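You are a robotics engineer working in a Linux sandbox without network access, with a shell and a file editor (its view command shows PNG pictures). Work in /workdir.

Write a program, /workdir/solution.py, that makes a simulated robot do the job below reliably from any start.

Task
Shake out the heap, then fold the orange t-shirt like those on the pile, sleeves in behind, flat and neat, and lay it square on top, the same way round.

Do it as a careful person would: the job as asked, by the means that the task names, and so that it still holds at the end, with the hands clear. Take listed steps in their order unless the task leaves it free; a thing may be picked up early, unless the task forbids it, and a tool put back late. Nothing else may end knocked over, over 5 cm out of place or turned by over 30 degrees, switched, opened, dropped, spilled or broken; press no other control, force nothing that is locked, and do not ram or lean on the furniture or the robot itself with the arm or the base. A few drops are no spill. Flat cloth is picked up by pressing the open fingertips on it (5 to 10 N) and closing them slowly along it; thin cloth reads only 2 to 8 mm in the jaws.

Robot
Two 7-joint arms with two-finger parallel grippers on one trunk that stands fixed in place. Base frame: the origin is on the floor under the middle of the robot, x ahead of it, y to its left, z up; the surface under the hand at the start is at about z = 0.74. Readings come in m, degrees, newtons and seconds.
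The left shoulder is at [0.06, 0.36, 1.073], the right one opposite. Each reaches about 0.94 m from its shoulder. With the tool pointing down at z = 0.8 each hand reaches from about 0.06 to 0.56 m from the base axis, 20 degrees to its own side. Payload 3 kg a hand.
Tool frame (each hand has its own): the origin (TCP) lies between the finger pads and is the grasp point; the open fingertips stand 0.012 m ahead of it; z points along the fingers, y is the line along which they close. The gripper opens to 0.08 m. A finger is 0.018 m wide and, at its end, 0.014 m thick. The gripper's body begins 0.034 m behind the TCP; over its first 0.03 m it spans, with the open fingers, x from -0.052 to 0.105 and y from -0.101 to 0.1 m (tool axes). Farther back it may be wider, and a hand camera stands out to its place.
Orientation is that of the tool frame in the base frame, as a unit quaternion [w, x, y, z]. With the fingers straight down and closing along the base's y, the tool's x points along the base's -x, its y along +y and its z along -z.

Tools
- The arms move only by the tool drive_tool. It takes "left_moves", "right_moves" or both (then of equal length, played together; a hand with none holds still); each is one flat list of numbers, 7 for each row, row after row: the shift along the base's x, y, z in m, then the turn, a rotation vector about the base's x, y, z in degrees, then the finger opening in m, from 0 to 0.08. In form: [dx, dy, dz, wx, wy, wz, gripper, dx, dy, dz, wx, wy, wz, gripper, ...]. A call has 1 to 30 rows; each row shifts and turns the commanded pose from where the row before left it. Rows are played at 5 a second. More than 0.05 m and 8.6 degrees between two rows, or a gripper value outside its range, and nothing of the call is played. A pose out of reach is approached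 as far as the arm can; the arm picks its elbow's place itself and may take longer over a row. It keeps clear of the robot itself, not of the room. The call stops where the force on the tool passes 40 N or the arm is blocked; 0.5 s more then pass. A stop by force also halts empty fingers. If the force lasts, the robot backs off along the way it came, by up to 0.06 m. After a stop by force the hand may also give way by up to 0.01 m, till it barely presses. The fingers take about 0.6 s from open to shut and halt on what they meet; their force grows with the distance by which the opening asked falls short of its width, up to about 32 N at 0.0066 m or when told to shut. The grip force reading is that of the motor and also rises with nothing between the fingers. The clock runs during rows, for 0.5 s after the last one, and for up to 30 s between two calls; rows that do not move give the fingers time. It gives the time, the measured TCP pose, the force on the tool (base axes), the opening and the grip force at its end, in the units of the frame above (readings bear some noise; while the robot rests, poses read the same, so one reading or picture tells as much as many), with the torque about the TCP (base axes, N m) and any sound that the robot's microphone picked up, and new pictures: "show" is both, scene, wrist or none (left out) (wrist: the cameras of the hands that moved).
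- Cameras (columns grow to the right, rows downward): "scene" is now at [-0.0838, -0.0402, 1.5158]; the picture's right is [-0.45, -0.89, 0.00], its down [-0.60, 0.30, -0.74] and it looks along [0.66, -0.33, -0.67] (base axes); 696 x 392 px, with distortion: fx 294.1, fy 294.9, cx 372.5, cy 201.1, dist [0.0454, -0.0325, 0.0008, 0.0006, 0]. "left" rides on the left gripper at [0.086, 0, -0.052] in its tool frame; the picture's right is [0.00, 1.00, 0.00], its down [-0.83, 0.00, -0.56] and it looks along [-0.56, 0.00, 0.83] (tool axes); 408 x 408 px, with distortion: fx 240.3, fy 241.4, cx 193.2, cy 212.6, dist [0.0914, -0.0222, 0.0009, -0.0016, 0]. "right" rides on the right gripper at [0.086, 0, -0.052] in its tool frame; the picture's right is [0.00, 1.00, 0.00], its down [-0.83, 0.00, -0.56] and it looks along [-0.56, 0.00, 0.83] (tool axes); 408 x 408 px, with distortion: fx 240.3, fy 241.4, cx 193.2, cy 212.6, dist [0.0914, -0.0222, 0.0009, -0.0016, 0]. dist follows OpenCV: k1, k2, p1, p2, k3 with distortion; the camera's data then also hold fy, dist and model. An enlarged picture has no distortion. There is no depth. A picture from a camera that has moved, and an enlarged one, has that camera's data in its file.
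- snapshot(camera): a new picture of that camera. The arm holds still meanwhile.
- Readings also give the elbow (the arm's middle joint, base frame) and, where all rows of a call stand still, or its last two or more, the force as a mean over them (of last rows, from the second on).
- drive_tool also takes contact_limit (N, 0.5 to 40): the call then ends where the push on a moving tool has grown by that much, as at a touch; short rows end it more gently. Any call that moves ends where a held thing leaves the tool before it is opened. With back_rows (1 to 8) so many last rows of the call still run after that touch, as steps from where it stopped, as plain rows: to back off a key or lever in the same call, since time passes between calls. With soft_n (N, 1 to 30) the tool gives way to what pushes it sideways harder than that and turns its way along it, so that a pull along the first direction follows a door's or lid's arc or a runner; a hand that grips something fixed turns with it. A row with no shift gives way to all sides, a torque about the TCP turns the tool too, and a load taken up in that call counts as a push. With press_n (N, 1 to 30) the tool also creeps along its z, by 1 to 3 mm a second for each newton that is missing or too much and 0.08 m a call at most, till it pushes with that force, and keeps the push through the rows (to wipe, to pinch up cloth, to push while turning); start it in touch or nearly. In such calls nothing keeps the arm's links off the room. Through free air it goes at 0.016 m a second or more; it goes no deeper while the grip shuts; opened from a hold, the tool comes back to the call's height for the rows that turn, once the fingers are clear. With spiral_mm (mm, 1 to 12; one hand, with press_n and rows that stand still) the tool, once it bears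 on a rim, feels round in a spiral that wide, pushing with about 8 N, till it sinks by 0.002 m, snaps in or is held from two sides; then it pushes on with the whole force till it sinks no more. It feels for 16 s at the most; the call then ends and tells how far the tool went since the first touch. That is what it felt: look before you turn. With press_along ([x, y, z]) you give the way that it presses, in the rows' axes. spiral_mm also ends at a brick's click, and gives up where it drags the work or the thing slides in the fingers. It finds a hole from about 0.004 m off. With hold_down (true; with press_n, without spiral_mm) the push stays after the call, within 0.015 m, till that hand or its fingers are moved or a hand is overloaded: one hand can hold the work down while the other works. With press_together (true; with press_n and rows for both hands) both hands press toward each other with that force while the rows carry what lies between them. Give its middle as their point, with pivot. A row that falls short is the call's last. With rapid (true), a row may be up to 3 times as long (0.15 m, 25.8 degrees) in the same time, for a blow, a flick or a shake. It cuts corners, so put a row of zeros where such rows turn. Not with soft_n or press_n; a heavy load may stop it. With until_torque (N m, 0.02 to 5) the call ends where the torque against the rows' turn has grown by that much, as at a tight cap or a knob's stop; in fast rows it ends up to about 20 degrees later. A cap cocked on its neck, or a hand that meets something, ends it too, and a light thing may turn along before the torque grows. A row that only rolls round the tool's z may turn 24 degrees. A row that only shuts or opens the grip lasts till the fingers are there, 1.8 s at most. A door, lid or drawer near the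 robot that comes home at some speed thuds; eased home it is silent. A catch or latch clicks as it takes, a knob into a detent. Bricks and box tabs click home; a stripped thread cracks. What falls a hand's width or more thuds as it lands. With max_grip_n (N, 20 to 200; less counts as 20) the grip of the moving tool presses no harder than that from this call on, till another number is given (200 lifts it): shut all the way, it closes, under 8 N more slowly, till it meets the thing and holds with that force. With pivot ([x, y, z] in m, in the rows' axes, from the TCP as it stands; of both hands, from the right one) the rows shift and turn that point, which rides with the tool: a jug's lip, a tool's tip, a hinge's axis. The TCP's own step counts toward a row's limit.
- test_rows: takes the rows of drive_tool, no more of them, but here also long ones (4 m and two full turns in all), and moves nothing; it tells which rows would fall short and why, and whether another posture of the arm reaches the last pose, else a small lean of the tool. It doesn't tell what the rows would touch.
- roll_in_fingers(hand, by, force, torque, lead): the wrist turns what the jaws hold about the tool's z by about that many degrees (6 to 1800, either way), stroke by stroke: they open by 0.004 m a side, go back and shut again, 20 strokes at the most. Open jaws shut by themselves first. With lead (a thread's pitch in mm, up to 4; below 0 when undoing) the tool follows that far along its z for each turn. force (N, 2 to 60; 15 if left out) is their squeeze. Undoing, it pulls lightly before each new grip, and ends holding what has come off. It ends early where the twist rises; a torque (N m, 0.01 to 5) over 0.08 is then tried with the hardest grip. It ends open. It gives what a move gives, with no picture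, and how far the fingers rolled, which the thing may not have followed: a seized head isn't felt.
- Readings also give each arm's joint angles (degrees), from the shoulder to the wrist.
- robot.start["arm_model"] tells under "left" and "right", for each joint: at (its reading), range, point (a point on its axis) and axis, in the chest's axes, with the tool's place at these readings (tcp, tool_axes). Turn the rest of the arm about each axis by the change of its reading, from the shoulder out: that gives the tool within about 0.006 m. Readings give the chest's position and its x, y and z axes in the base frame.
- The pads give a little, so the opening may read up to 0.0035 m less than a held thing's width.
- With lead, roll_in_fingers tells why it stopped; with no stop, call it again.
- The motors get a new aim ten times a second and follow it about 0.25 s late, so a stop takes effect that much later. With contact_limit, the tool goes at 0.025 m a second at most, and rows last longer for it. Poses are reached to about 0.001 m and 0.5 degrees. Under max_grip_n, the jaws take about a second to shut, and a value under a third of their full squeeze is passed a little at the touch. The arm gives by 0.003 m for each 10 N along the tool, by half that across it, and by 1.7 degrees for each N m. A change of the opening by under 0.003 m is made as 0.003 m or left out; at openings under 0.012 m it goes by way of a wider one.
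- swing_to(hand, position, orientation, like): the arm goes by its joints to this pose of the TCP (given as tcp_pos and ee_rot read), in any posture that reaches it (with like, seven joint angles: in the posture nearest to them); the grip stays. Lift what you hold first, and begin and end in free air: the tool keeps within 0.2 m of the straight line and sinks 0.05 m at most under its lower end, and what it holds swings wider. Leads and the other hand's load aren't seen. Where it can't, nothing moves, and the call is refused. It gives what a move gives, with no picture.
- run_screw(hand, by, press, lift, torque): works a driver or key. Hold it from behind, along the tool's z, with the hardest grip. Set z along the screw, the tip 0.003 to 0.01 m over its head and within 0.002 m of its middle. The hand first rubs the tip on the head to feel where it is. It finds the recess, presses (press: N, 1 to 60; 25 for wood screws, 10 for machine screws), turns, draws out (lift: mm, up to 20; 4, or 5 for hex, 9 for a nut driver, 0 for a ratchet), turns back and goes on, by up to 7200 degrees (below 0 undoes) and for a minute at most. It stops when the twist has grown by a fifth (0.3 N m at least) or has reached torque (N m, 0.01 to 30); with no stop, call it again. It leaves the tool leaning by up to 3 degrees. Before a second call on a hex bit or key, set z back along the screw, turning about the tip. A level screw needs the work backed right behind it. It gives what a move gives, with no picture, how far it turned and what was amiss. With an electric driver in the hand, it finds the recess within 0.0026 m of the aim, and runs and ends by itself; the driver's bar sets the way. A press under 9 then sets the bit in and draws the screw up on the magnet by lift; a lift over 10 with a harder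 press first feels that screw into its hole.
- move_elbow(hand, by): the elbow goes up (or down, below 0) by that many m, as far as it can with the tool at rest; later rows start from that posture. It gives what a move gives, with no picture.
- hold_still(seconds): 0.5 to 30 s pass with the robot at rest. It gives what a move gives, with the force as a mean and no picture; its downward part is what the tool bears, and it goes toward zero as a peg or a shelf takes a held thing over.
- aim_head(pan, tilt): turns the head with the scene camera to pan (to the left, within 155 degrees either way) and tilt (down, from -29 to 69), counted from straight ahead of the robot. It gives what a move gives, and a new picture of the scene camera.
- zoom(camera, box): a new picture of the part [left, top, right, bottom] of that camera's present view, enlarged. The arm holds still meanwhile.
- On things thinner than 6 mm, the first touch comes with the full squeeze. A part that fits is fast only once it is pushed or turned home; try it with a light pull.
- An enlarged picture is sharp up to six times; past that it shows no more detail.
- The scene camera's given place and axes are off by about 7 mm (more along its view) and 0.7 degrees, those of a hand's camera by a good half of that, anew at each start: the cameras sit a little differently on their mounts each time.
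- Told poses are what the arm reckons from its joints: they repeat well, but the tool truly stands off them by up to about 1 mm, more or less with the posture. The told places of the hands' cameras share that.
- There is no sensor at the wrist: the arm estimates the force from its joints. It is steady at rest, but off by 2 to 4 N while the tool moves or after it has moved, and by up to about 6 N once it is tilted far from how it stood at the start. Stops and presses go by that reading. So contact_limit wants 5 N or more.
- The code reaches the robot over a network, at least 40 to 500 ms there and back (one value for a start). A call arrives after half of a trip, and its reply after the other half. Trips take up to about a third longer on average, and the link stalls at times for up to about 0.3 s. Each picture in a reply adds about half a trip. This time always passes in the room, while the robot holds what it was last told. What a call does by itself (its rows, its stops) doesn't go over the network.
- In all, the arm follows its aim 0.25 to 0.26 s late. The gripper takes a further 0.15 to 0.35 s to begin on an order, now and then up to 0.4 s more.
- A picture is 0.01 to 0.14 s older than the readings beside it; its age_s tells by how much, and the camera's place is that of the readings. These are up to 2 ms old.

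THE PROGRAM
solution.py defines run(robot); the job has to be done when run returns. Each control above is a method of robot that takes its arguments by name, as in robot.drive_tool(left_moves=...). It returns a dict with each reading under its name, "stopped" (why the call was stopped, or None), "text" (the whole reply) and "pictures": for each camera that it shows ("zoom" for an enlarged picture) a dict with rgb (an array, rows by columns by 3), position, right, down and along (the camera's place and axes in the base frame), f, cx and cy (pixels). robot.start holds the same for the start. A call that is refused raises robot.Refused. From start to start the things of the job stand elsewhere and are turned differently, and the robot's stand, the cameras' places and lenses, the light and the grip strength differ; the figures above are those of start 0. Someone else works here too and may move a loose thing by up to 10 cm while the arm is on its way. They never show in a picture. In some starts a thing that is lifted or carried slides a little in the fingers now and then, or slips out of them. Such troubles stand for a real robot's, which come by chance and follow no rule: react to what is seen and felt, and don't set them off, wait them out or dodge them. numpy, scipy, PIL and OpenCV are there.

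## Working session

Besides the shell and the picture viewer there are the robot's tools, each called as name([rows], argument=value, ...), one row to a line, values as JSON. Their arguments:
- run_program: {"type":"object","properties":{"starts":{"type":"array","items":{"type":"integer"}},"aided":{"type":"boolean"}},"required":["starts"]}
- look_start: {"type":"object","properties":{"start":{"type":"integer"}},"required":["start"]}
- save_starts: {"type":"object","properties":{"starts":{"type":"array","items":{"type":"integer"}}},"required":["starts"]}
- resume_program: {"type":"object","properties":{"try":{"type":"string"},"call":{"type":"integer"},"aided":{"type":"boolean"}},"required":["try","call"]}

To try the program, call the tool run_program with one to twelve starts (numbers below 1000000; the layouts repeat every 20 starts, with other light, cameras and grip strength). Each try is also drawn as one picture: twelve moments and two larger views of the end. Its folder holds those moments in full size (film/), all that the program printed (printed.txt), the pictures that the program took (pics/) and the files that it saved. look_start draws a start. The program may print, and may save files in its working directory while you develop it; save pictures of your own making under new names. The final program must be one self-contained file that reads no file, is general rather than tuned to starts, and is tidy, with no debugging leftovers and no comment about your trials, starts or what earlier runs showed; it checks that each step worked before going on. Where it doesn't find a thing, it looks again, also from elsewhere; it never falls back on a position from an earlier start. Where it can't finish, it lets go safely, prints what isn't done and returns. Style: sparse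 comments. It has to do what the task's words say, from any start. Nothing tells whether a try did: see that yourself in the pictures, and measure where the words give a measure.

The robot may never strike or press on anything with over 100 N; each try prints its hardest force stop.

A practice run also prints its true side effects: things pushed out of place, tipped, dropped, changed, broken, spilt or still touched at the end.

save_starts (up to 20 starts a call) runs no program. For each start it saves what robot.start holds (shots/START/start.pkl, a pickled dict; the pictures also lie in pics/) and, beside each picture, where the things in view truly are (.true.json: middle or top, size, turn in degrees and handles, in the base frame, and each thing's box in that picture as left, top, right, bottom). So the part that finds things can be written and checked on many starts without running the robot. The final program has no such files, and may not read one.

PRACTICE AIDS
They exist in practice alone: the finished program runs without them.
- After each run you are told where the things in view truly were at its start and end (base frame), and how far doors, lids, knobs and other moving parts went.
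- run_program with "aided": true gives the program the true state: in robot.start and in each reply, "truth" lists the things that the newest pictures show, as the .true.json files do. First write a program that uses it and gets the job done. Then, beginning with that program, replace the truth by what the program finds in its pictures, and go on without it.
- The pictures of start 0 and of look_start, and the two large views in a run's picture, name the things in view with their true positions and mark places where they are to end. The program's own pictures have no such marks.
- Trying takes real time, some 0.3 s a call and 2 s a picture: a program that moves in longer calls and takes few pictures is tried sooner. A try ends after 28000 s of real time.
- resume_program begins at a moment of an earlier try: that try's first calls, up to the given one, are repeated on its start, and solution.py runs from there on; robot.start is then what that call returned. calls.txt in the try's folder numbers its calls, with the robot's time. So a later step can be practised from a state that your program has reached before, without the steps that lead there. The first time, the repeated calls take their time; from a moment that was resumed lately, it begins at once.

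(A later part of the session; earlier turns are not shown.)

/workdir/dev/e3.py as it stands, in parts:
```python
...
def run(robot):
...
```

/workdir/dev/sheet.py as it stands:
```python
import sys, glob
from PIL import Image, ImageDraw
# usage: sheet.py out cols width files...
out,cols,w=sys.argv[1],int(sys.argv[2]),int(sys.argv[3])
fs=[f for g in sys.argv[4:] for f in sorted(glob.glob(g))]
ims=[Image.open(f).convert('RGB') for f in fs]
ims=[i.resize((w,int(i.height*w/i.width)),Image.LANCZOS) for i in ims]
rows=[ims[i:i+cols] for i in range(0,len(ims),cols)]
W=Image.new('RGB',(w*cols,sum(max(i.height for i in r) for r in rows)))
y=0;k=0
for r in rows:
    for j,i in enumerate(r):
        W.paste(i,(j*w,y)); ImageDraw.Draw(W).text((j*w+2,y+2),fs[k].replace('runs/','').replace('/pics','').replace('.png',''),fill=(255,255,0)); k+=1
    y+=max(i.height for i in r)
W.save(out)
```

```bash
cd /workdir; for s in 0 1 3 4 6 8 2 5 7 10 11 14; do echo "== $s"; grep -v '^      ' runs/008_start$s/log.txt | grep -E 'stopped|short|Error|Retry|strip \[|^draped|reach' | cut -c1-260; done; python3 dev/sheet.py /tmp/a.png 4 480 'runs/008_*/v*_strip.png' ; python3 dev/sheet.py /tmp/b.png 4 480 'runs/008_*/v*_package.png' 'runs/008_*/v*_flung.png' 'runs/008_*/v*_final.png'
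```

```text
== 0
  stopped: stopped in row 6 (right hand): the held thing left the tool; the commanded pose is now the measured one
  short left [0.6  0.24 1.38] [0.3803 0.3552 0.8156] [-2.2, 3.0, 3.8, 174.6, 2.5, -7.5, -90.9]
  short right [ 0.6  -0.36  1.38] [ 0.7445 -0.1307  0.8253] [-0.7, 51.6, 25.1, 82.1, -25.2, 51.9, -102.4]
draped 0.28 [[0.436, 0.434, 0.434, 0.434, 0.436, 0.438, 0.442, 0.444, 0.442], [0.716, 0.72, 0.722, 0.726, 0.732, 0.736, 0.742, 0.746, 0.75]] [[0.28, 0.286, 0.288, 0.292, 0.296, 0.298, 0.3, 0.302, 0.308]]
draped 0.26600000000000007 [[0.446, 0.444, 0.444, 0.444, 0.446, 0.448, 0.45, 0.45, 0.45], [0.716, 0.72, 0.72, 0.724, 0.728, 0.732, 0.736, 0.742, 0.746]] [[0.27, 0.276, 0.276, 0.28, 0.282, 0.284, 0.286, 0.292, 0.296]]
strip [0.586 0.032] -1.2 width 0.277 collar off -0.015
  short left [ 0.697 -0.091  1.14 ] [ 0.6972 -0.057   1.0419] [-9.1, 73.3, 91.1, 68.5, -79.0, 89.2, -120.9]
  short right [ 0.475 -0.086  1.14 ] [ 0.4755 -0.0576  1.0572] [-3.3, -6.2, 38.6, 126.3, 4.1, 58.8, 34.0]
reach 0.0699999999999999 tilt [33.49819928 35.41797771]
  short left [0.4  0.7  1.04] [0.3854 0.5695 0.9234] [-37.2, 7.9, -3.1, 131.7, -163.7, -32.6, 64.0]
  short right [ 0.45 -0.58  1.07] [ 0.3922 -0.0364  0.94  ] [21.2, -5.0, 24.5, 148.1, -13.2, 29.9, 2.9]
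== 1
draped 0.28 [[0.446, 0.444, 0.444, 0.446, 0.442, 0.444, 0.446, 0.444, 0.444], [0.728, 0.726, 0.726, 0.73, 0.736, 0.74, 0.744, 0.75, 0.754]] [[0.282, 0.282, 0.282, 0.284, 0.294, 0.296, 0.298, 0.306, 0.31]]
strip [0.586 0.018] -0.4 width 0.282 collar off -0.006
  stopped: stopped in row 6 (left hand): the held thing left the tool; the commanded pose is now the measured one
  short left [0.699 0.017 1.139] [0.6987 0.0171 1.1193] [-18.2, 65.2, 93.6, 71.6, -70.9, 93.7, -124.5]
reach 0.09499999999999992 tilt [35.46652617 34.88822182]
== 3
  stopped: stopped in row 6 (left hand): the force on the tool passed its limit at 40 N (the readings are from after the stop); the commanded pose is now the measured one
draped 0.28 [[0.436, 0.436, 0.436, 0.436, 0.438, 0.44, 0.44, 0.44, 0.442], [0.73, 0.728, 0.732, 0.738, 0.744, 0.748, 0.754, 0.758, 0.762]] [[0.294, 0.292, 0.296, 0.302, 0.306, 0.308, 0.314, 0.318, 0.32]]
draped 0.25600000000000006 [[0.438, 0.436, 0.436, 0.436, 0.438, 0.44, 0.442, 0.44, 0.444], [0.73, 0.726, 0.728, 0.732, 0.736, 0.742, 0.748, 0.752, 0.756]] [[0.292, 0.29, 0.292, 0.296, 0.298, 0.302, 0.306, 0.312, 0.312]]
strip [0.586 0.021] -1.6 width 0.291 collar off -0.011
  stopped: stopped in row 5 (right hand): the held thing left the tool; the commanded pose is now the measured one
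  short left [ 0.703 -0.102  1.14 ] [0.7036 0.0133 0.8008] [163.6, -97.4, -90.1, 74.3, -97.3, 87.9, -123.4]
  short right [ 0.468 -0.096  1.14 ] [0.4695 0.0142 0.8146] [8.2, 31.2, 32.6, 124.3, -31.7, 32.8, 65.9]
reach 0.09499999999999992 tilt [28.34327986 27.15181369]
  short left [0.496 0.46  1.169] [0.7004 0.0081 0.885 ] [163.6, -85.9, -92.1, 75.3, -85.1, 88.9, -115.8]
  short right [0.475 0.225 1.169] [ 0.4697 -0.0224  0.9051] [-5.4, 16.2, 44.6, 130.6, -18.0, 39.1, 46.1]
== 4
draped 0.28 [[0.45, 0.442, 0.442, 0.442, 0.444, 0.446, 0.448, 0.45, 0.452], [0.726, 0.724, 0.724, 0.73, 0.734, 0.74, 0.744, 0.748, 0.752]] [[0.276, 0.282, 0.282, 0.288, 0.29, 0.294, 0.296, 0.298, 0.3]]
strip [0.587 0.024] -1.6 width 0.282 collar off -0.022
  short left [ 0.7   -0.099  1.14 ] [ 0.6996 -0.0857  1.0981] [-9.8, 71.9, 94.7, 71.2, -83.6, 82.5, -118.4]
  short right [ 0.474 -0.093  1.14 ] [ 0.4733 -0.0831  1.1111] [-1.1, -12.4, 32.8, 124.2, 7.4, 66.4, 29.8]
reach 0.09499999999999992 tilt [34.96586605 34.68357985]
  short left [0.4  0.7  1.04] [0.3957 0.5684 0.9194] [-43.3, 9.8, 3.6, 130.0, -163.5, -32.8, 58.4]
  short right [ 0.45 -0.58  1.07] [ 0.3909 -0.0175  0.9384] [25.0, -2.3, 22.4, 145.0, -16.7, 31.8, 8.6]
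== 6
draped 0.28 [[0.444, 0.444, 0.444, 0.444, 0.446, 0.446, 0.448, 0.448, 0.448], [0.724, 0.724, 0.72, 0.72, 0.724, 0.728, 0.732, 0.738, 0.746]] [[0.28, 0.28, 0.276, 0.276, 0.278, 0.282, 0.284, 0.29, 0.298]]
strip [0.583 0.008] -0.5 width 0.274 collar off -0.015
  stopped: stopped in row 3 (left hand): the arm was blocked (arm near the other arm); the commanded pose is now the measured one
  short left [0.692 0.007 0.766] [0.7125 0.0873 0.9002] [-136.1, -41.9, 153.2, 87.4, 21.5, 55.7, -169.9]
  short right [0.474 0.009 0.766] [ 0.4733 -0.0587  0.8999] [-7.0, 13.1, 42.5, 134.4, -14.9, 37.0, 47.3]
  short left [0.692 0.007 0.766] [0.7024 0.0485 0.9094] [-137.2, -41.3, 158.4, 85.0, 16.5, 57.0, -163.6]
  short right [0.474 0.009 0.766] [ 0.4732 -0.0365  0.918 ] [-5.8, 12.6, 43.6, 131.8, -13.5, 39.7, 48.3]
    raise Retry('the pinch caught nothing')
<run_path>.Retry: the pinch caught nothing
== 8
draped 0.28 [[0.444, 0.442, 0.44, 0.44, 0.444, 0.448, 0.45, 0.446, 0.45], [0.64, 0.724, 0.726, 0.728, 0.734, 0.74, 0.744, 0.75, 0.756]] [[0.196, 0.282, 0.286, 0.288, 0.29, 0.292, 0.294, 0.304, 0.306]]
strip [0.587 0.015] -1.4 width 0.282 collar off -0.016
  stopped: stopped in row 3 (left hand): the arm was blocked (arm near the other arm); the commanded pose is now the measured one
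  short left [0.7   0.012 0.767] [0.7184 0.0907 0.9017] [-136.4, -42.8, 152.7, 85.9, 22.0, 56.6, -171.0]
  short right [0.474 0.018 0.767] [ 0.4724 -0.0503  0.9007] [-63.5, -65.3, 93.7, 128.0, 72.2, 72.3, -6.6]
  stopped: stopped in row 2 (left hand): the arm was blocked (arm near the other arm); the commanded pose is now the measured one
  short left [0.7   0.012 0.767] [0.718  0.0861 0.9196] [-136.0, -41.6, 152.3, 85.1, 21.1, 58.6, -170.2]
  short right [0.474 0.018 0.767] [ 0.4729 -0.0462  0.9201] [-62.8, -64.2, 91.6, 127.2, 69.6, 73.5, -5.0]
    raise Retry('the pinch caught nothing')
<run_path>.Retry: the pinch caught nothing
== 2
draped 0.28 [[0.438, 0.436, 0.434, 0.436, 0.43, 0.432, 0.442, 0.45, 0.452], [0.726, 0.722, 0.724, 0.728, 0.734, 0.738, 0.742, 0.75, 0.756]] [[0.288, 0.286, 0.29, 0.292, 0.304, 0.306, 0.3, 0.3, 0.304]]
draped 0.26400000000000007 [[0.446, 0.444, 0.444, 0.444, 0.444, 0.444, 0.45, 0.464, 0.464], [0.728, 0.722, 0.724, 0.726, 0.732, 0.736, 0.742, 0.748, 0.756]] [[0.282, 0.278, 0.28, 0.282, 0.288, 0.292, 0.292, 0.284, 0.292]]
ValueError: zero-size array to reduction operation minimum which has no identity
== 5
draped 0.28 [[0.422, 0.422, 0.42, 0.418, 0.418, 0.42, 0.422, 0.424, 0.43], [0.674, 0.674, 0.678, 0.678, 0.678, 0.682, 0.682, 0.678, 0.682]] [[0.252, 0.252, 0.258, 0.26, 0.26, 0.262, 0.26, 0.254, 0.252]]
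draped 0.3 [[0.42, 0.422, 0.422, 0.42, 0.42, 0.42, 0.422, 0.426, 0.43], [0.674, 0.676, 0.678, 0.68, 0.68, 0.682, 0.684, 0.686, 0.696]] [[0.254, 0.254, 0.256, 0.26, 0.26, 0.262, 0.262, 0.26, 0.266]]
  stopped: stopped in row 5 (left hand): the arm was blocked (arm near the robot's body); the commanded pose is now the measured one
  short left [0.394 0.28  0.87 ] [0.4026 0.2783 0.8417] [131.6, -2.5, -132.7, 163.4, -77.9, 1.4, -13.5]
  short right [ 0.396 -0.315  0.831] [ 0.4042 -0.3147  0.8035] [117.1, -19.7, -127.4, 157.1, -109.1, 12.4, 4.2]
  stopped: stopped in row 1 (left hand): the arm was blocked (arm near the robot's body); the commanded pose is now the measured one
  short left [0.45  0.58  1.071] [0.4031 0.2777 0.8431] [131.4, -1.8, -132.0, 163.9, -74.9, 1.1, -15.8]
  short right [ 0.45  -0.58   1.071] [ 0.4038 -0.3139  0.8069] [116.3, -18.9, -126.5, 157.4, -108.0, 12.0, 3.3]
ValueError: zero-size array to reduction operation minimum which has no identity
== 7
draped 0.28 [[0.436, 0.432, 0.43, 0.43, 0.432, 0.432, 0.434, 0.438, 0.446], [0.722, 0.724, 0.724, 0.728, 0.732, 0.738, 0.744, 0.75, 0.756]] [[0.286, 0.292, 0.294, 0.298, 0.3, 0.306, 0.31, 0.312, 0.31]]
draped 0.26100000000000007 [[0.438, 0.438, 0.438, 0.438, 0.438, 0.442, 0.444, 0.446, 0.454], [0.722, 0.722, 0.724, 0.73, 0.734, 0.74, 0.746, 0.75, 0.756]] [[0.284, 0.284, 0.286, 0.292, 0.296, 0.298, 0.302, 0.304, 0.302]]
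strip [0.583 0.014] -0.9 width 0.286 collar off -0.012
  short left [ 0.698 -0.108  1.139] [0.698  0.0067 0.8051] [163.8, -98.6, -88.2, 75.1, -98.8, 89.4, -122.1]
  short right [ 0.469 -0.104  1.139] [0.4687 0.0061 0.8105] [2.7, 32.9, 37.0, 125.0, -36.4, 33.2, 67.5]
reach 0.0799999999999999 tilt [35.89017223 34.09025575]
  short left [0.48  0.442 1.168] [0.6941 0.0027 0.8806] [163.5, -86.6, -91.9, 76.5, -86.2, 88.8, -114.0]
  short right [0.496 0.212 1.168] [ 0.4712 -0.0329  0.9028] [-13.5, 17.8, 51.5, 131.5, -22.2, 39.0, 46.7]
== 10
draped 0.28 [[0.44, 0.434, 0.432, 0.432, 0.434, 0.432, 0.434, 0.44, 0.446], [0.724, 0.726, 0.726, 0.73, 0.734, 0.74, 0.744, 0.748, 0.752]] [[0.284, 0.292, 0.294, 0.298, 0.3, 0.308, 0.31, 0.308, 0.306]]
draped 0.26100000000000007 [[0.444, 0.438, 0.438, 0.438, 0.44, 0.442, 0.44, 0.442, 0.448], [0.722, 0.724, 0.722, 0.726, 0.73, 0.734, 0.738, 0.744, 0.75]] [[0.278, 0.286, 0.284, 0.288, 0.29, 0.292, 0.298, 0.302, 0.302]]
strip [0.582 0.015] -0.5 width 0.282 collar off 0.0
  stopped: stopped in row 3 (left hand): the arm was blocked (arm near the other arm); the commanded pose is now the measured one
  short left [0.695 0.014 0.765] [0.7167 0.1036 0.8988] [-134.2, -42.8, 149.2, 88.0, 24.5, 55.8, -172.4]
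  short right [0.469 0.016 0.765] [ 0.4675 -0.0598  0.8987] [-65.8, -42.7, 101.4, 131.8, 55.5, 53.7, -0.5]
  short left [0.695 0.014 0.765] [0.7053 0.0554 0.9203] [-137.7, -40.2, 158.3, 85.3, 16.2, 57.5, -163.6]
  short right [0.469 0.016 0.765] [ 0.4688 -0.0269  0.9192] [-64.7, -43.3, 100.5, 127.4, 53.0, 57.2, 4.3]
    raise Retry('the pinch caught nothing')
<run_path>.Retry: the pinch caught nothing
== 11
draped 0.28 [[0.446, 0.44, 0.442, 0.444, 0.442, 0.446, 0.454, 0.452, 0.46], [0.638, 0.722, 0.724, 0.726, 0.732, 0.736, 0.742, 0.748, 0.754]] [[0.192, 0.282, 0.282, 0.282, 0.29, 0.29, 0.288, 0.296, 0.294]]
strip [ 0.58  -0.009] -0.3 width 0.277 collar off 0.011
  short left [ 0.684 -0.01   0.765] [ 0.6833 -0.008   0.8778] [163.7, -91.4, -87.0, 78.3, -92.4, 92.2, -118.4]
  short right [ 0.477 -0.008  0.765] [ 0.4776 -0.0078  0.8544] [-67.1, -67.7, 101.1, 122.0, 75.9, 69.4, -4.0]
  short left [ 0.684 -0.01   0.765] [ 0.6834 -0.0075  0.8893] [163.5, -89.7, -87.4, 78.4, -90.5, 92.1, -118.1]
  short right [ 0.477 -0.008  0.765] [ 0.4773 -0.0087  0.8383] [-68.0, -68.1, 103.2, 121.8, 77.1, 68.0, -4.4]
  short left [ 0.684 -0.007  0.9  ] [ 0.6848 -0.0058  0.885 ] [163.6, -89.6, -88.0, 77.7, -89.9, 91.8, -118.5]
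    raise Retry('the pinch caught nothing')
<run_path>.Retry: the pinch caught nothing
== 14
draped 0.28 [[0.436, 0.436, 0.434, 0.434, 0.434, 0.436, 0.44, 0.44, 0.444], [0.724, 0.722, 0.72, 0.724, 0.728, 0.732, 0.736, 0.74, 0.746]] [[0.288, 0.286, 0.286, 0.29, 0.294, 0.296, 0.296, 0.3, 0.302]]
strip [0.577 0.008] -0.2 width 0.286 collar off 0.0
reach 0.02999999999999986 tilt [26.80954036 29.00859434]
  short left [0.4  0.7  1.04] [0.3774 0.5502 0.9301] [-163.7, -6.7, 123.3, 136.0, -156.8, -32.8, 66.7]
  short right [ 0.45 -0.58  1.07] [ 0.4035 -0.0831  0.9445] [148.2, 32.1, -102.4, 150.5, 43.2, 36.3, -46.3]
```

View /tmp/a.png

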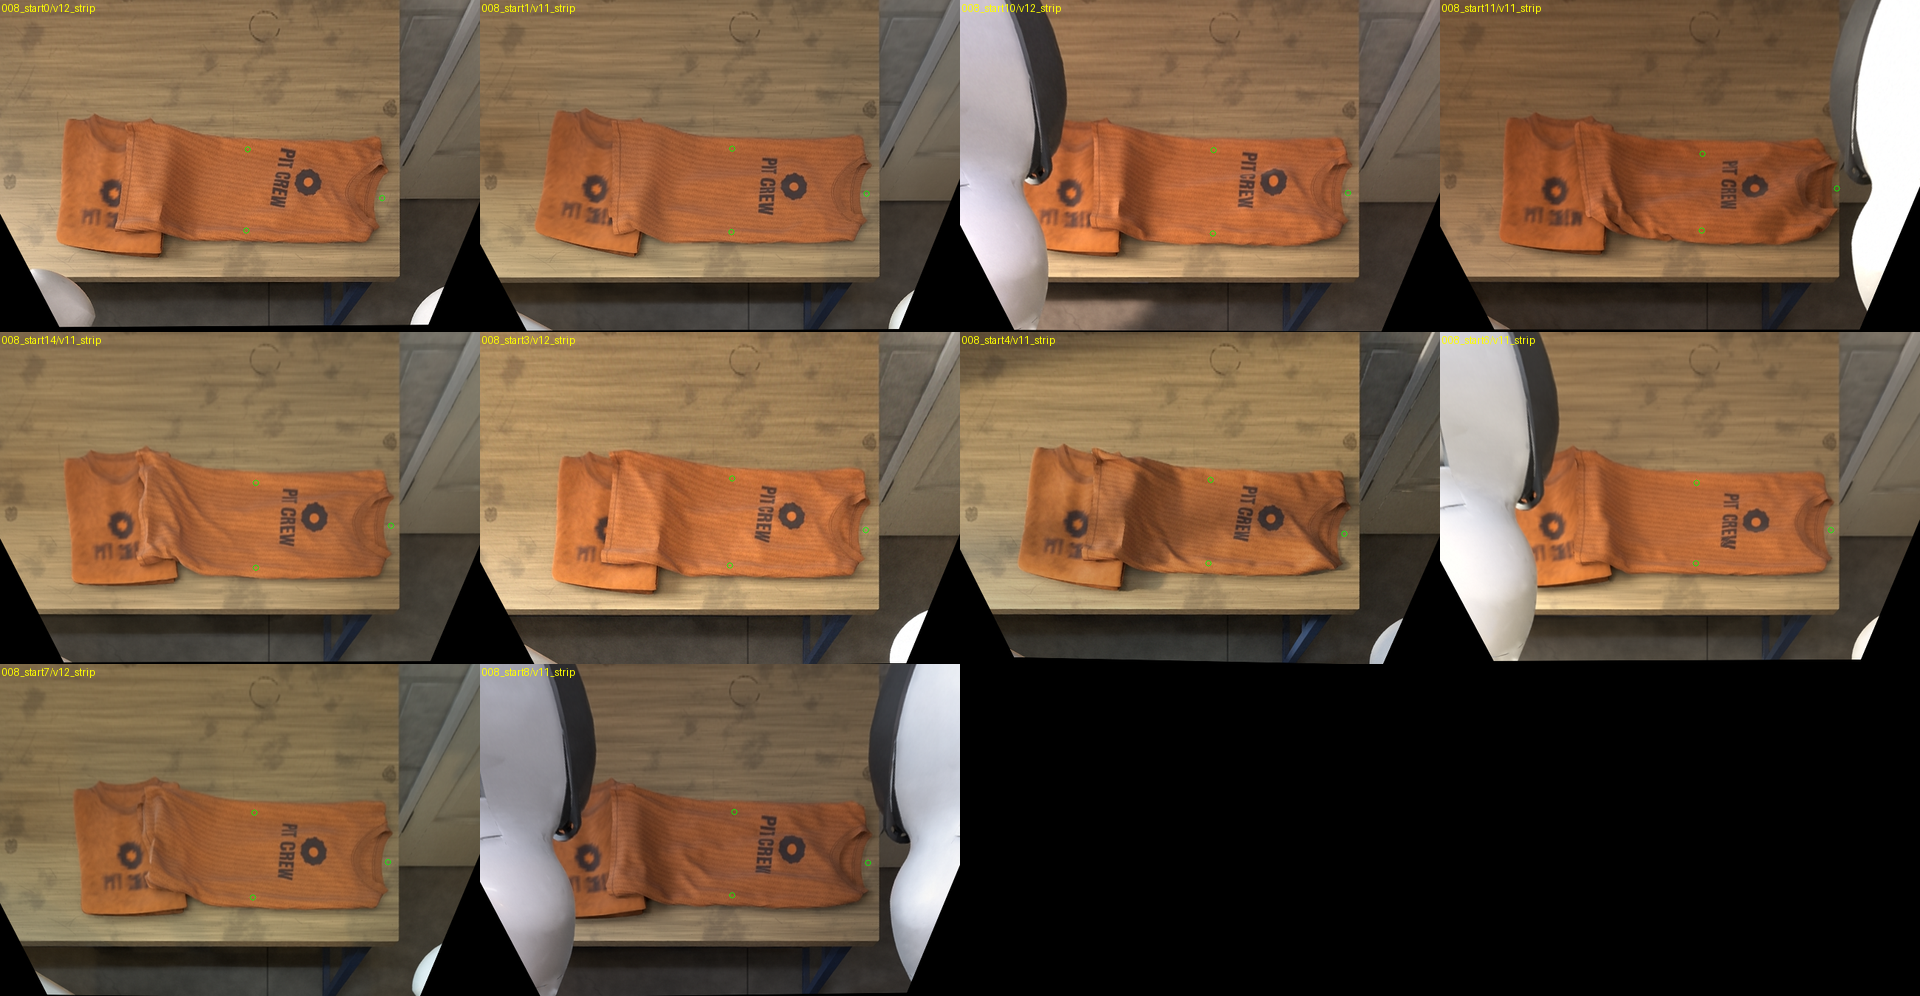

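View /tmp/b.png

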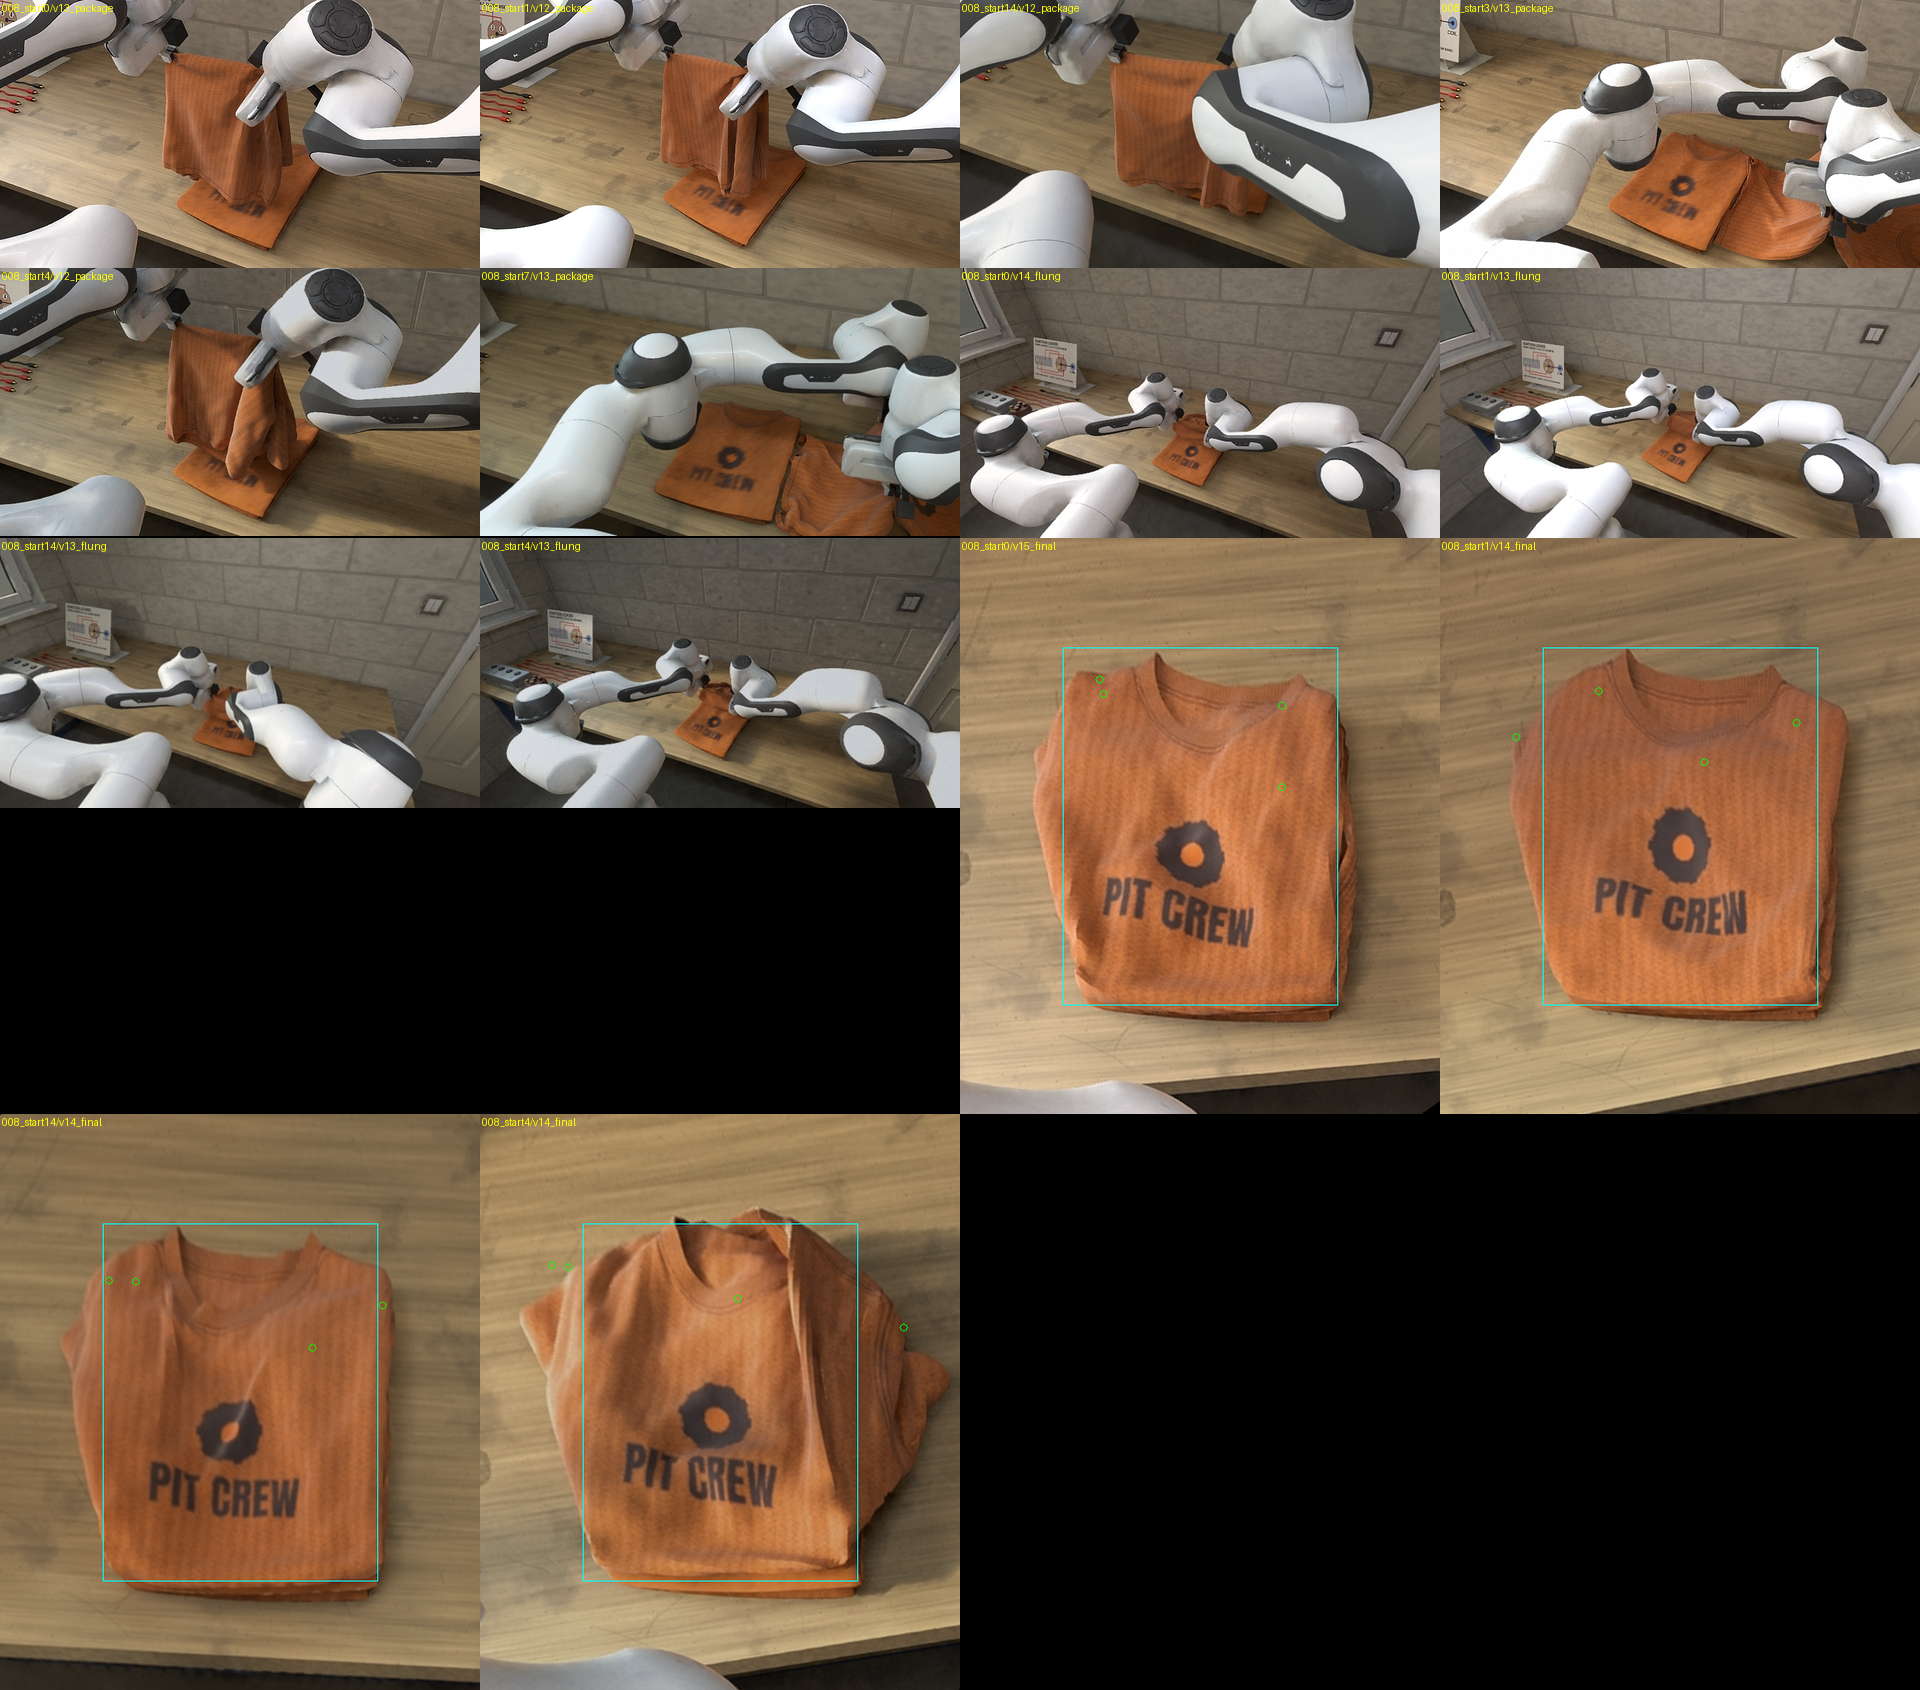

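```bash
cd /workdir; cat > dev/brief.py <<'E'
import sys,re
# usage: brief.py log [from-name] [t]
L=open(sys.argv[1]).read().split('\n'); on=len(sys.argv)<3 or sys.argv[2]=='-'
for i,l in enumerate(L):
    if not on and re.search(r'\] '+sys.argv[2],l): on=True
    if not on: continue
    if l.startswith('['):
        j=re.findall(r'\[[^\]]*\]',L[i+1]); print(l.replace(', ',','),j[0].replace(' ',''),j[1].replace(' ',''))
        if len(sys.argv)>3 and L[i+2].startswith('      truth'): print('    ',L[i+2].strip().replace(', ',','))
    elif not l.startswith('      '): print(l[:150])
E
python3 dev/brief.py runs/008_start14/log.txt; python3 dev/brief.py runs/008_start1/log.txt strip t
```

```text
14 {'inset': 0.022, 'width': 0.05, 'width2': 0.05, 'edge': 0.028, 'turn': 0.0, 'bulge': 0.02, 'shift': 0.12, 'lean': 40, 'stroke': 0.24}
calibration [140, 79, 117, 153, 177, 237] 0.28 0.7397 {'scene': [0.003, -0.0032, 0.0012, -0.0045, 0.0156, -0.0105], 'left': [0.0035, 0.0054, 0.0036, 0
[17.2] heap: l [0.45,0.58,1.071] o=0.0801 r [0.639,-0.218,1.1] o=0.0801 [-15,-18,-13,137,-4,60,-26] [6,15,8,93,0,84,15]
[24.0] pinched: l [0.45,0.58,1.071] o=0.0801 r [0.714,-0.083,0.756] o=0.0048 [-15,-18,-14,137,-4,60,-26] [13,55,13,84,-15,43,-30]
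[36.7] tail: l [0.449,0.58,1.07] o=0.0801 r [0.691,-0.214,1.31] o=0.0042 [-15,-17,-13,137,-4,60,-26] [6,10,8,75,-1,80,-31]
[45.3] pinched: l [0.482,-0.142,0.755] o=0.0076 r [0.691,-0.215,1.31] o=0.0042 [33,48,18,100,-23,36,48] [6,10,8,75,-1,80,-31]
[51.8] stretch 0.612 sag 0.124: l [0.6,0.245,1.38] o=0.0073 r [0.6,-0.366,1.381] o=0.0039 [-1,0,13,75,0,96,-78] [-3,-1,2,75,0,98,-90]
[55.4] stretch 0.676 sag 0.048: l [0.6,0.278,1.38] o=0.0073 r [0.6,-0.398,1.379] o=0.0036 [-2,-1,11,76,0,95,-82] [-4,-2,0,76,0,97,-94]
[56.4] stretch 0.689 sag 0.028: l [0.6,0.284,1.379] o=0.0073 r [0.6,-0.404,1.38] o=0.0036 [-3,0,10,75,0,97,-82] [-4,-1,0,76,0,97,-95]
collar [ 0.677 -0.216] 141 0.0009 0.0018 print 926 [-0.015  0.227] hem [-0.253  0.585]
[64.7] diagonal: l [0.38,0.348,0.814] o=0.0073 r [0.38,-0.341,0.815] o=0.0036 [-11,6,-5,164,-83,-3,-22] [2,6,-16,165,-80,-4,-23]
collar [ 0.677 -0.216] 141 -0.0003 0.0017
[69.5] shoulder: l [0.38,0.348,0.814] o=0.0073 r [0.379,-0.55,0.94] o=0.0602 [-11,6,-5,164,-83,-3,-22] [18,-34,-60,163,-42,35,-94]
[78.3] pinched: l [0.38,0.348,0.814] o=0.0073 r [0.723,-0.071,0.754] o=0.0036 [-11,6,-5,164,-83,-3,-22] [45,61,-28,78,34,49,-134]
[84.7] stretch 0.600 sag 0.000: l [0.599,0.236,1.38] o=0.0073 r [0.6,-0.359,1.38] o=0.0034 [51,-1,-38,76,-1,94,-77] [54,-2,-52,76,-2,97,-89]
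[87.0] stretch 0.600 sag 0.000: l [0.599,0.237,1.38] o=0.0073 r [0.6,-0.36,1.381] o=0.0034 [49,-1,-35,76,-1,94,-77] [58,-2,-56,76,-2,97,-89]
[100.5] hem: l [0.761,0.398,0.959] o=0.0353 r [0.76,-0.469,0.762] o=0.0034 [18,44,-31,73,20,78,-102] [143,-70,-135,69,-48,70,-78]
[107.9] pinched: l [0.673,0.121,0.755] o=0.0034 r [0.761,-0.469,0.763] o=0.0034 [39,49,-19,98,25,37,-89] [143,-70,-135,69,-48,70,-78]
[114.0] stretch 0.575 sag 0.056: l [0.601,0.227,1.38] o=0.0031 r [0.6,-0.346,1.379] o=0.0036 [43,0,-29,75,-1,94,-76] [89,-8,-79,76,-10,98,-83]
[117.5] stretch 0.592 sag 0.032: l [0.6,0.236,1.38] o=0.0031 r [0.6,-0.357,1.38] o=0.0034 [42,-1,-29,76,0,94,-77] [92,-14,-77,76,-16,99,-79]
[118.7] stretch 0.601 sag 0.024: l [0.6,0.24,1.38] o=0.0031 r [0.6,-0.36,1.38] o=0.0034 [42,-1,-29,76,0,95,-77] [92,-14,-78,75,-16,99,-80]
draped 0.28 [[0.436, 0.436, 0.434, 0.434, 0.434, 0.436, 0.44, 0.44, 0.444], [0.724, 0.722, 0.72, 0.724, 0.728, 0.732, 0.736, 0.74, 0.746]] [[0.288, 0.
[131.0] draped: l [0.695,0.285,0.809] o=0.0031 r [0.696,-0.314,0.769] o=0.0036 [29,48,-28,90,25,64,-98] [147,-62,-132,88,-44,68,-63]
collar [ 0.576 -0.357] 88 0.0035 0.0022
strip [0.577 0.008] -0.2 width 0.286 collar off 0.0
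[137.7] strip: l [0.451,0.581,1.07] o=0.0801 r [0.45,-0.58,1.07] o=0.0801 [26,-28,-51,136,-24,64,-10] [95,28,-129,136,24,64,-48]
[152.0] pinched: l [0.692,0.008,0.757] o=0.0034 r [0.463,0.01,0.757] o=0.0056 [8,61,28,78,-34,48,-134] [101,58,-56,120,72,47,-2]
[157.8] lifted: l [0.693,-0.114,1.139] o=0.0031 r [0.462,-0.109,1.13] o=0.005 [-8,68,94,70,-83,77,-115] [133,42,-117,123,37,81,3]
reach 0.02999999999999986 tilt [26.80954036 29.00859434]
[165.1] package: l [0.368,0.461,1.168] o=0.0028 r [0.38,0.231,1.168] o=0.0048 [-125,88,140,149,-54,96,-56] [143,24,-86,114,28,27,-48]
[167.3] flung: l [0.557,0.473,0.899] o=0.0028 r [0.57,0.243,0.9] o=0.0048 [-102,75,87,139,-94,63,-47] [86,60,-50,78,42,43,-59]
[170.8] placed: l [0.404,0.464,0.806] o=0.0031 r [0.417,0.233,0.807] o=0.005 [-125,72,72,161,-115,54,-44] [104,59,-49,98,42,36,-52]
  short left [0.4  0.7  1.04] [0.3774 0.5502 0.9301] [-163.7, -6.7, 123.3, 136.0, -156.8, -32.8, 66.7]
  short right [ 0.45 -0.58  1.07] [ 0.4035 -0.0831  0.9445] [148.2, 32.1, -102.4, 150.5, 43.2, 36.3, -46.3]
[178.7] final: l [0.377,0.55,0.93] o=0.04 r [0.404,-0.083,0.945] o=0.0798 [-164,-7,123,136,-157,-33,67] [148,32,-102,150,43,36,-46]
{'name': 'orange t-shirt', 'centre': [0.572, 0.373, 0.79], 'corners': [[0.396, 0.478, 0.795], [0.418, 0.201, 0.801], [0.733, 0.217, 0.791], [0.682, 0.

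[188.1] strip: l [0.449,0.58,1.07] o=0.0796 r [0.451,-0.58,1.069] o=0.08 [28,-29,-52,136,-25,64,-9] [-28,-17,-1,137,-1,60,-29]
     truth [[0.571,0.304,0.781],[0.487,0.323,0.781],[0.649,-0.17,0.741],[0.51,-0.238,0.75]] neck [0.577,-0.327,0.742] open 0.52 top 0.81
  stopped: stopped in row 6 (left hand): the held thing left the tool; the commanded pose is now the measured one
[202.6] pinched: l [0.7,0.016,0.757] o=0.0104 r [0.473,0.02,0.758] o=0.0058 [4,63,33,77,-38,51,-134] [16,38,24,121,-33,27,66]
     truth [[0.578,0.291,0.781],[0.496,0.315,0.781],[0.652,-0.156,0.741],[0.516,-0.231,0.75]] neck [0.588,-0.316,0.742] open 0.5 top 0.81
[210.8] pinched: l [0.7,0.017,0.786] o=0.004 r [0.474,0.02,0.757] o=0.005 [3,60,34,78,-37,53,-134] [17,38,23,121,-32,26,65]
     truth [[0.578,0.29,0.781],[0.495,0.311,0.781],[0.652,-0.153,0.741],[0.513,-0.222,0.75]] neck [0.582,-0.309,0.742] open 0.48 top 0.809
  short left [0.699 0.017 1.139] [0.6987 0.0171 1.1193] [-18.2, 65.2, 93.6, 71.6, -70.9, 93.7, -124.5]
[216.5] lifted: l [0.699,0.017,1.119] o=0.004 r [0.472,0.019,1.129] o=0.005 [-18,65,94,72,-71,94,-124] [4,0,38,110,0,70,44]
     truth [[0.728,0.03,0.787],[0.439,0.061,0.813],[0.534,0.036,0.874],[0.634,0.021,0.794]] neck [0.562,-0.007,0.778] open 0.1 top 1.139
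reach 0.09499999999999992 tilt [35.46652617 34.88822182]
[223.3] package: l [0.532,0.492,1.168] o=0.0038 r [0.489,0.271,1.168] o=0.0048 [-102,80,123,126,-67,93,-70] [27,21,31,98,-49,21,12]
     truth [[0.537,0.535,0.837],[0.463,0.281,0.862],[0.5,0.354,0.93],[0.526,0.449,0.84]] neck [0.55,0.352,0.83] open 0.09 top 1.187
[226.4] flung: l [0.66,0.468,0.899] o=0.0038 r [0.616,0.246,0.9] o=0.0046 [-86,84,87,120,-94,68,-66] [34,57,24,64,-44,50,-8]
     truth [[0.833,0.485,0.748],[0.754,0.239,0.752],[0.778,0.301,0.778],[0.84,0.391,0.741]] neck [0.876,0.301,0.742] open 0.25 top 0.908
[230.7] placed: l [0.447,0.508,0.806] o=0.0042 r [0.404,0.286,0.805] o=0.0048 [-122,78,72,151,-106,54,-70] [48,54,23,81,-47,52,13]
     truth [[0.718,0.515,0.771],[0.677,0.226,0.781],[0.655,0.328,0.794],[0.749,0.421,0.78]] neck [0.755,0.324,0.781] open 0.33 top 0.814
[239.8] final: l [0.4,0.7,1.039] o=0.0402 r [0.45,-0.579,1.07] o=0.0796 [-136,57,106,130,-55,80,-5] [-12,-18,-17,137,-6,60,-25]
     truth [[0.718,0.515,0.77],[0.677,0.226,0.781],[0.655,0.328,0.793],[0.749,0.421,0.78]] neck [0.755,0.324,0.781] open 0.33 top 0.816
{'name': 'orange t-shirt', 'centre': [0.586, 0.377, 0.79], 'corners': [[0.393, 0.263, 0.801], [0.693, 0.178, 0.782], [0.753, 0.545, 0.749], [0.443, 0.
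```

```bash
cd /workdir; python3 dev/sheet.py /tmp/a.png 6 320 runs/008_start{1,14,11,2,5}/v0[2-9]*.png runs/008_start{1,14,11,2,5}/v1*.png >/dev/null; python3 - <<'E'
import glob,subprocess
fs=[]
for s in (1,14,11,2):
    g=sorted(glob.glob(f'runs/008_start{s}/v*.png'))[1:]
    g=[f for f in g if not any(k in f for k in ('package','flung','final','strip'))]
    fs+=(g+[g[-1]]*12)[:10]
subprocess.run(['python3','dev/sheet.py','/tmp/a.png','5','390']+fs)
E
```

```text
(no output)
```

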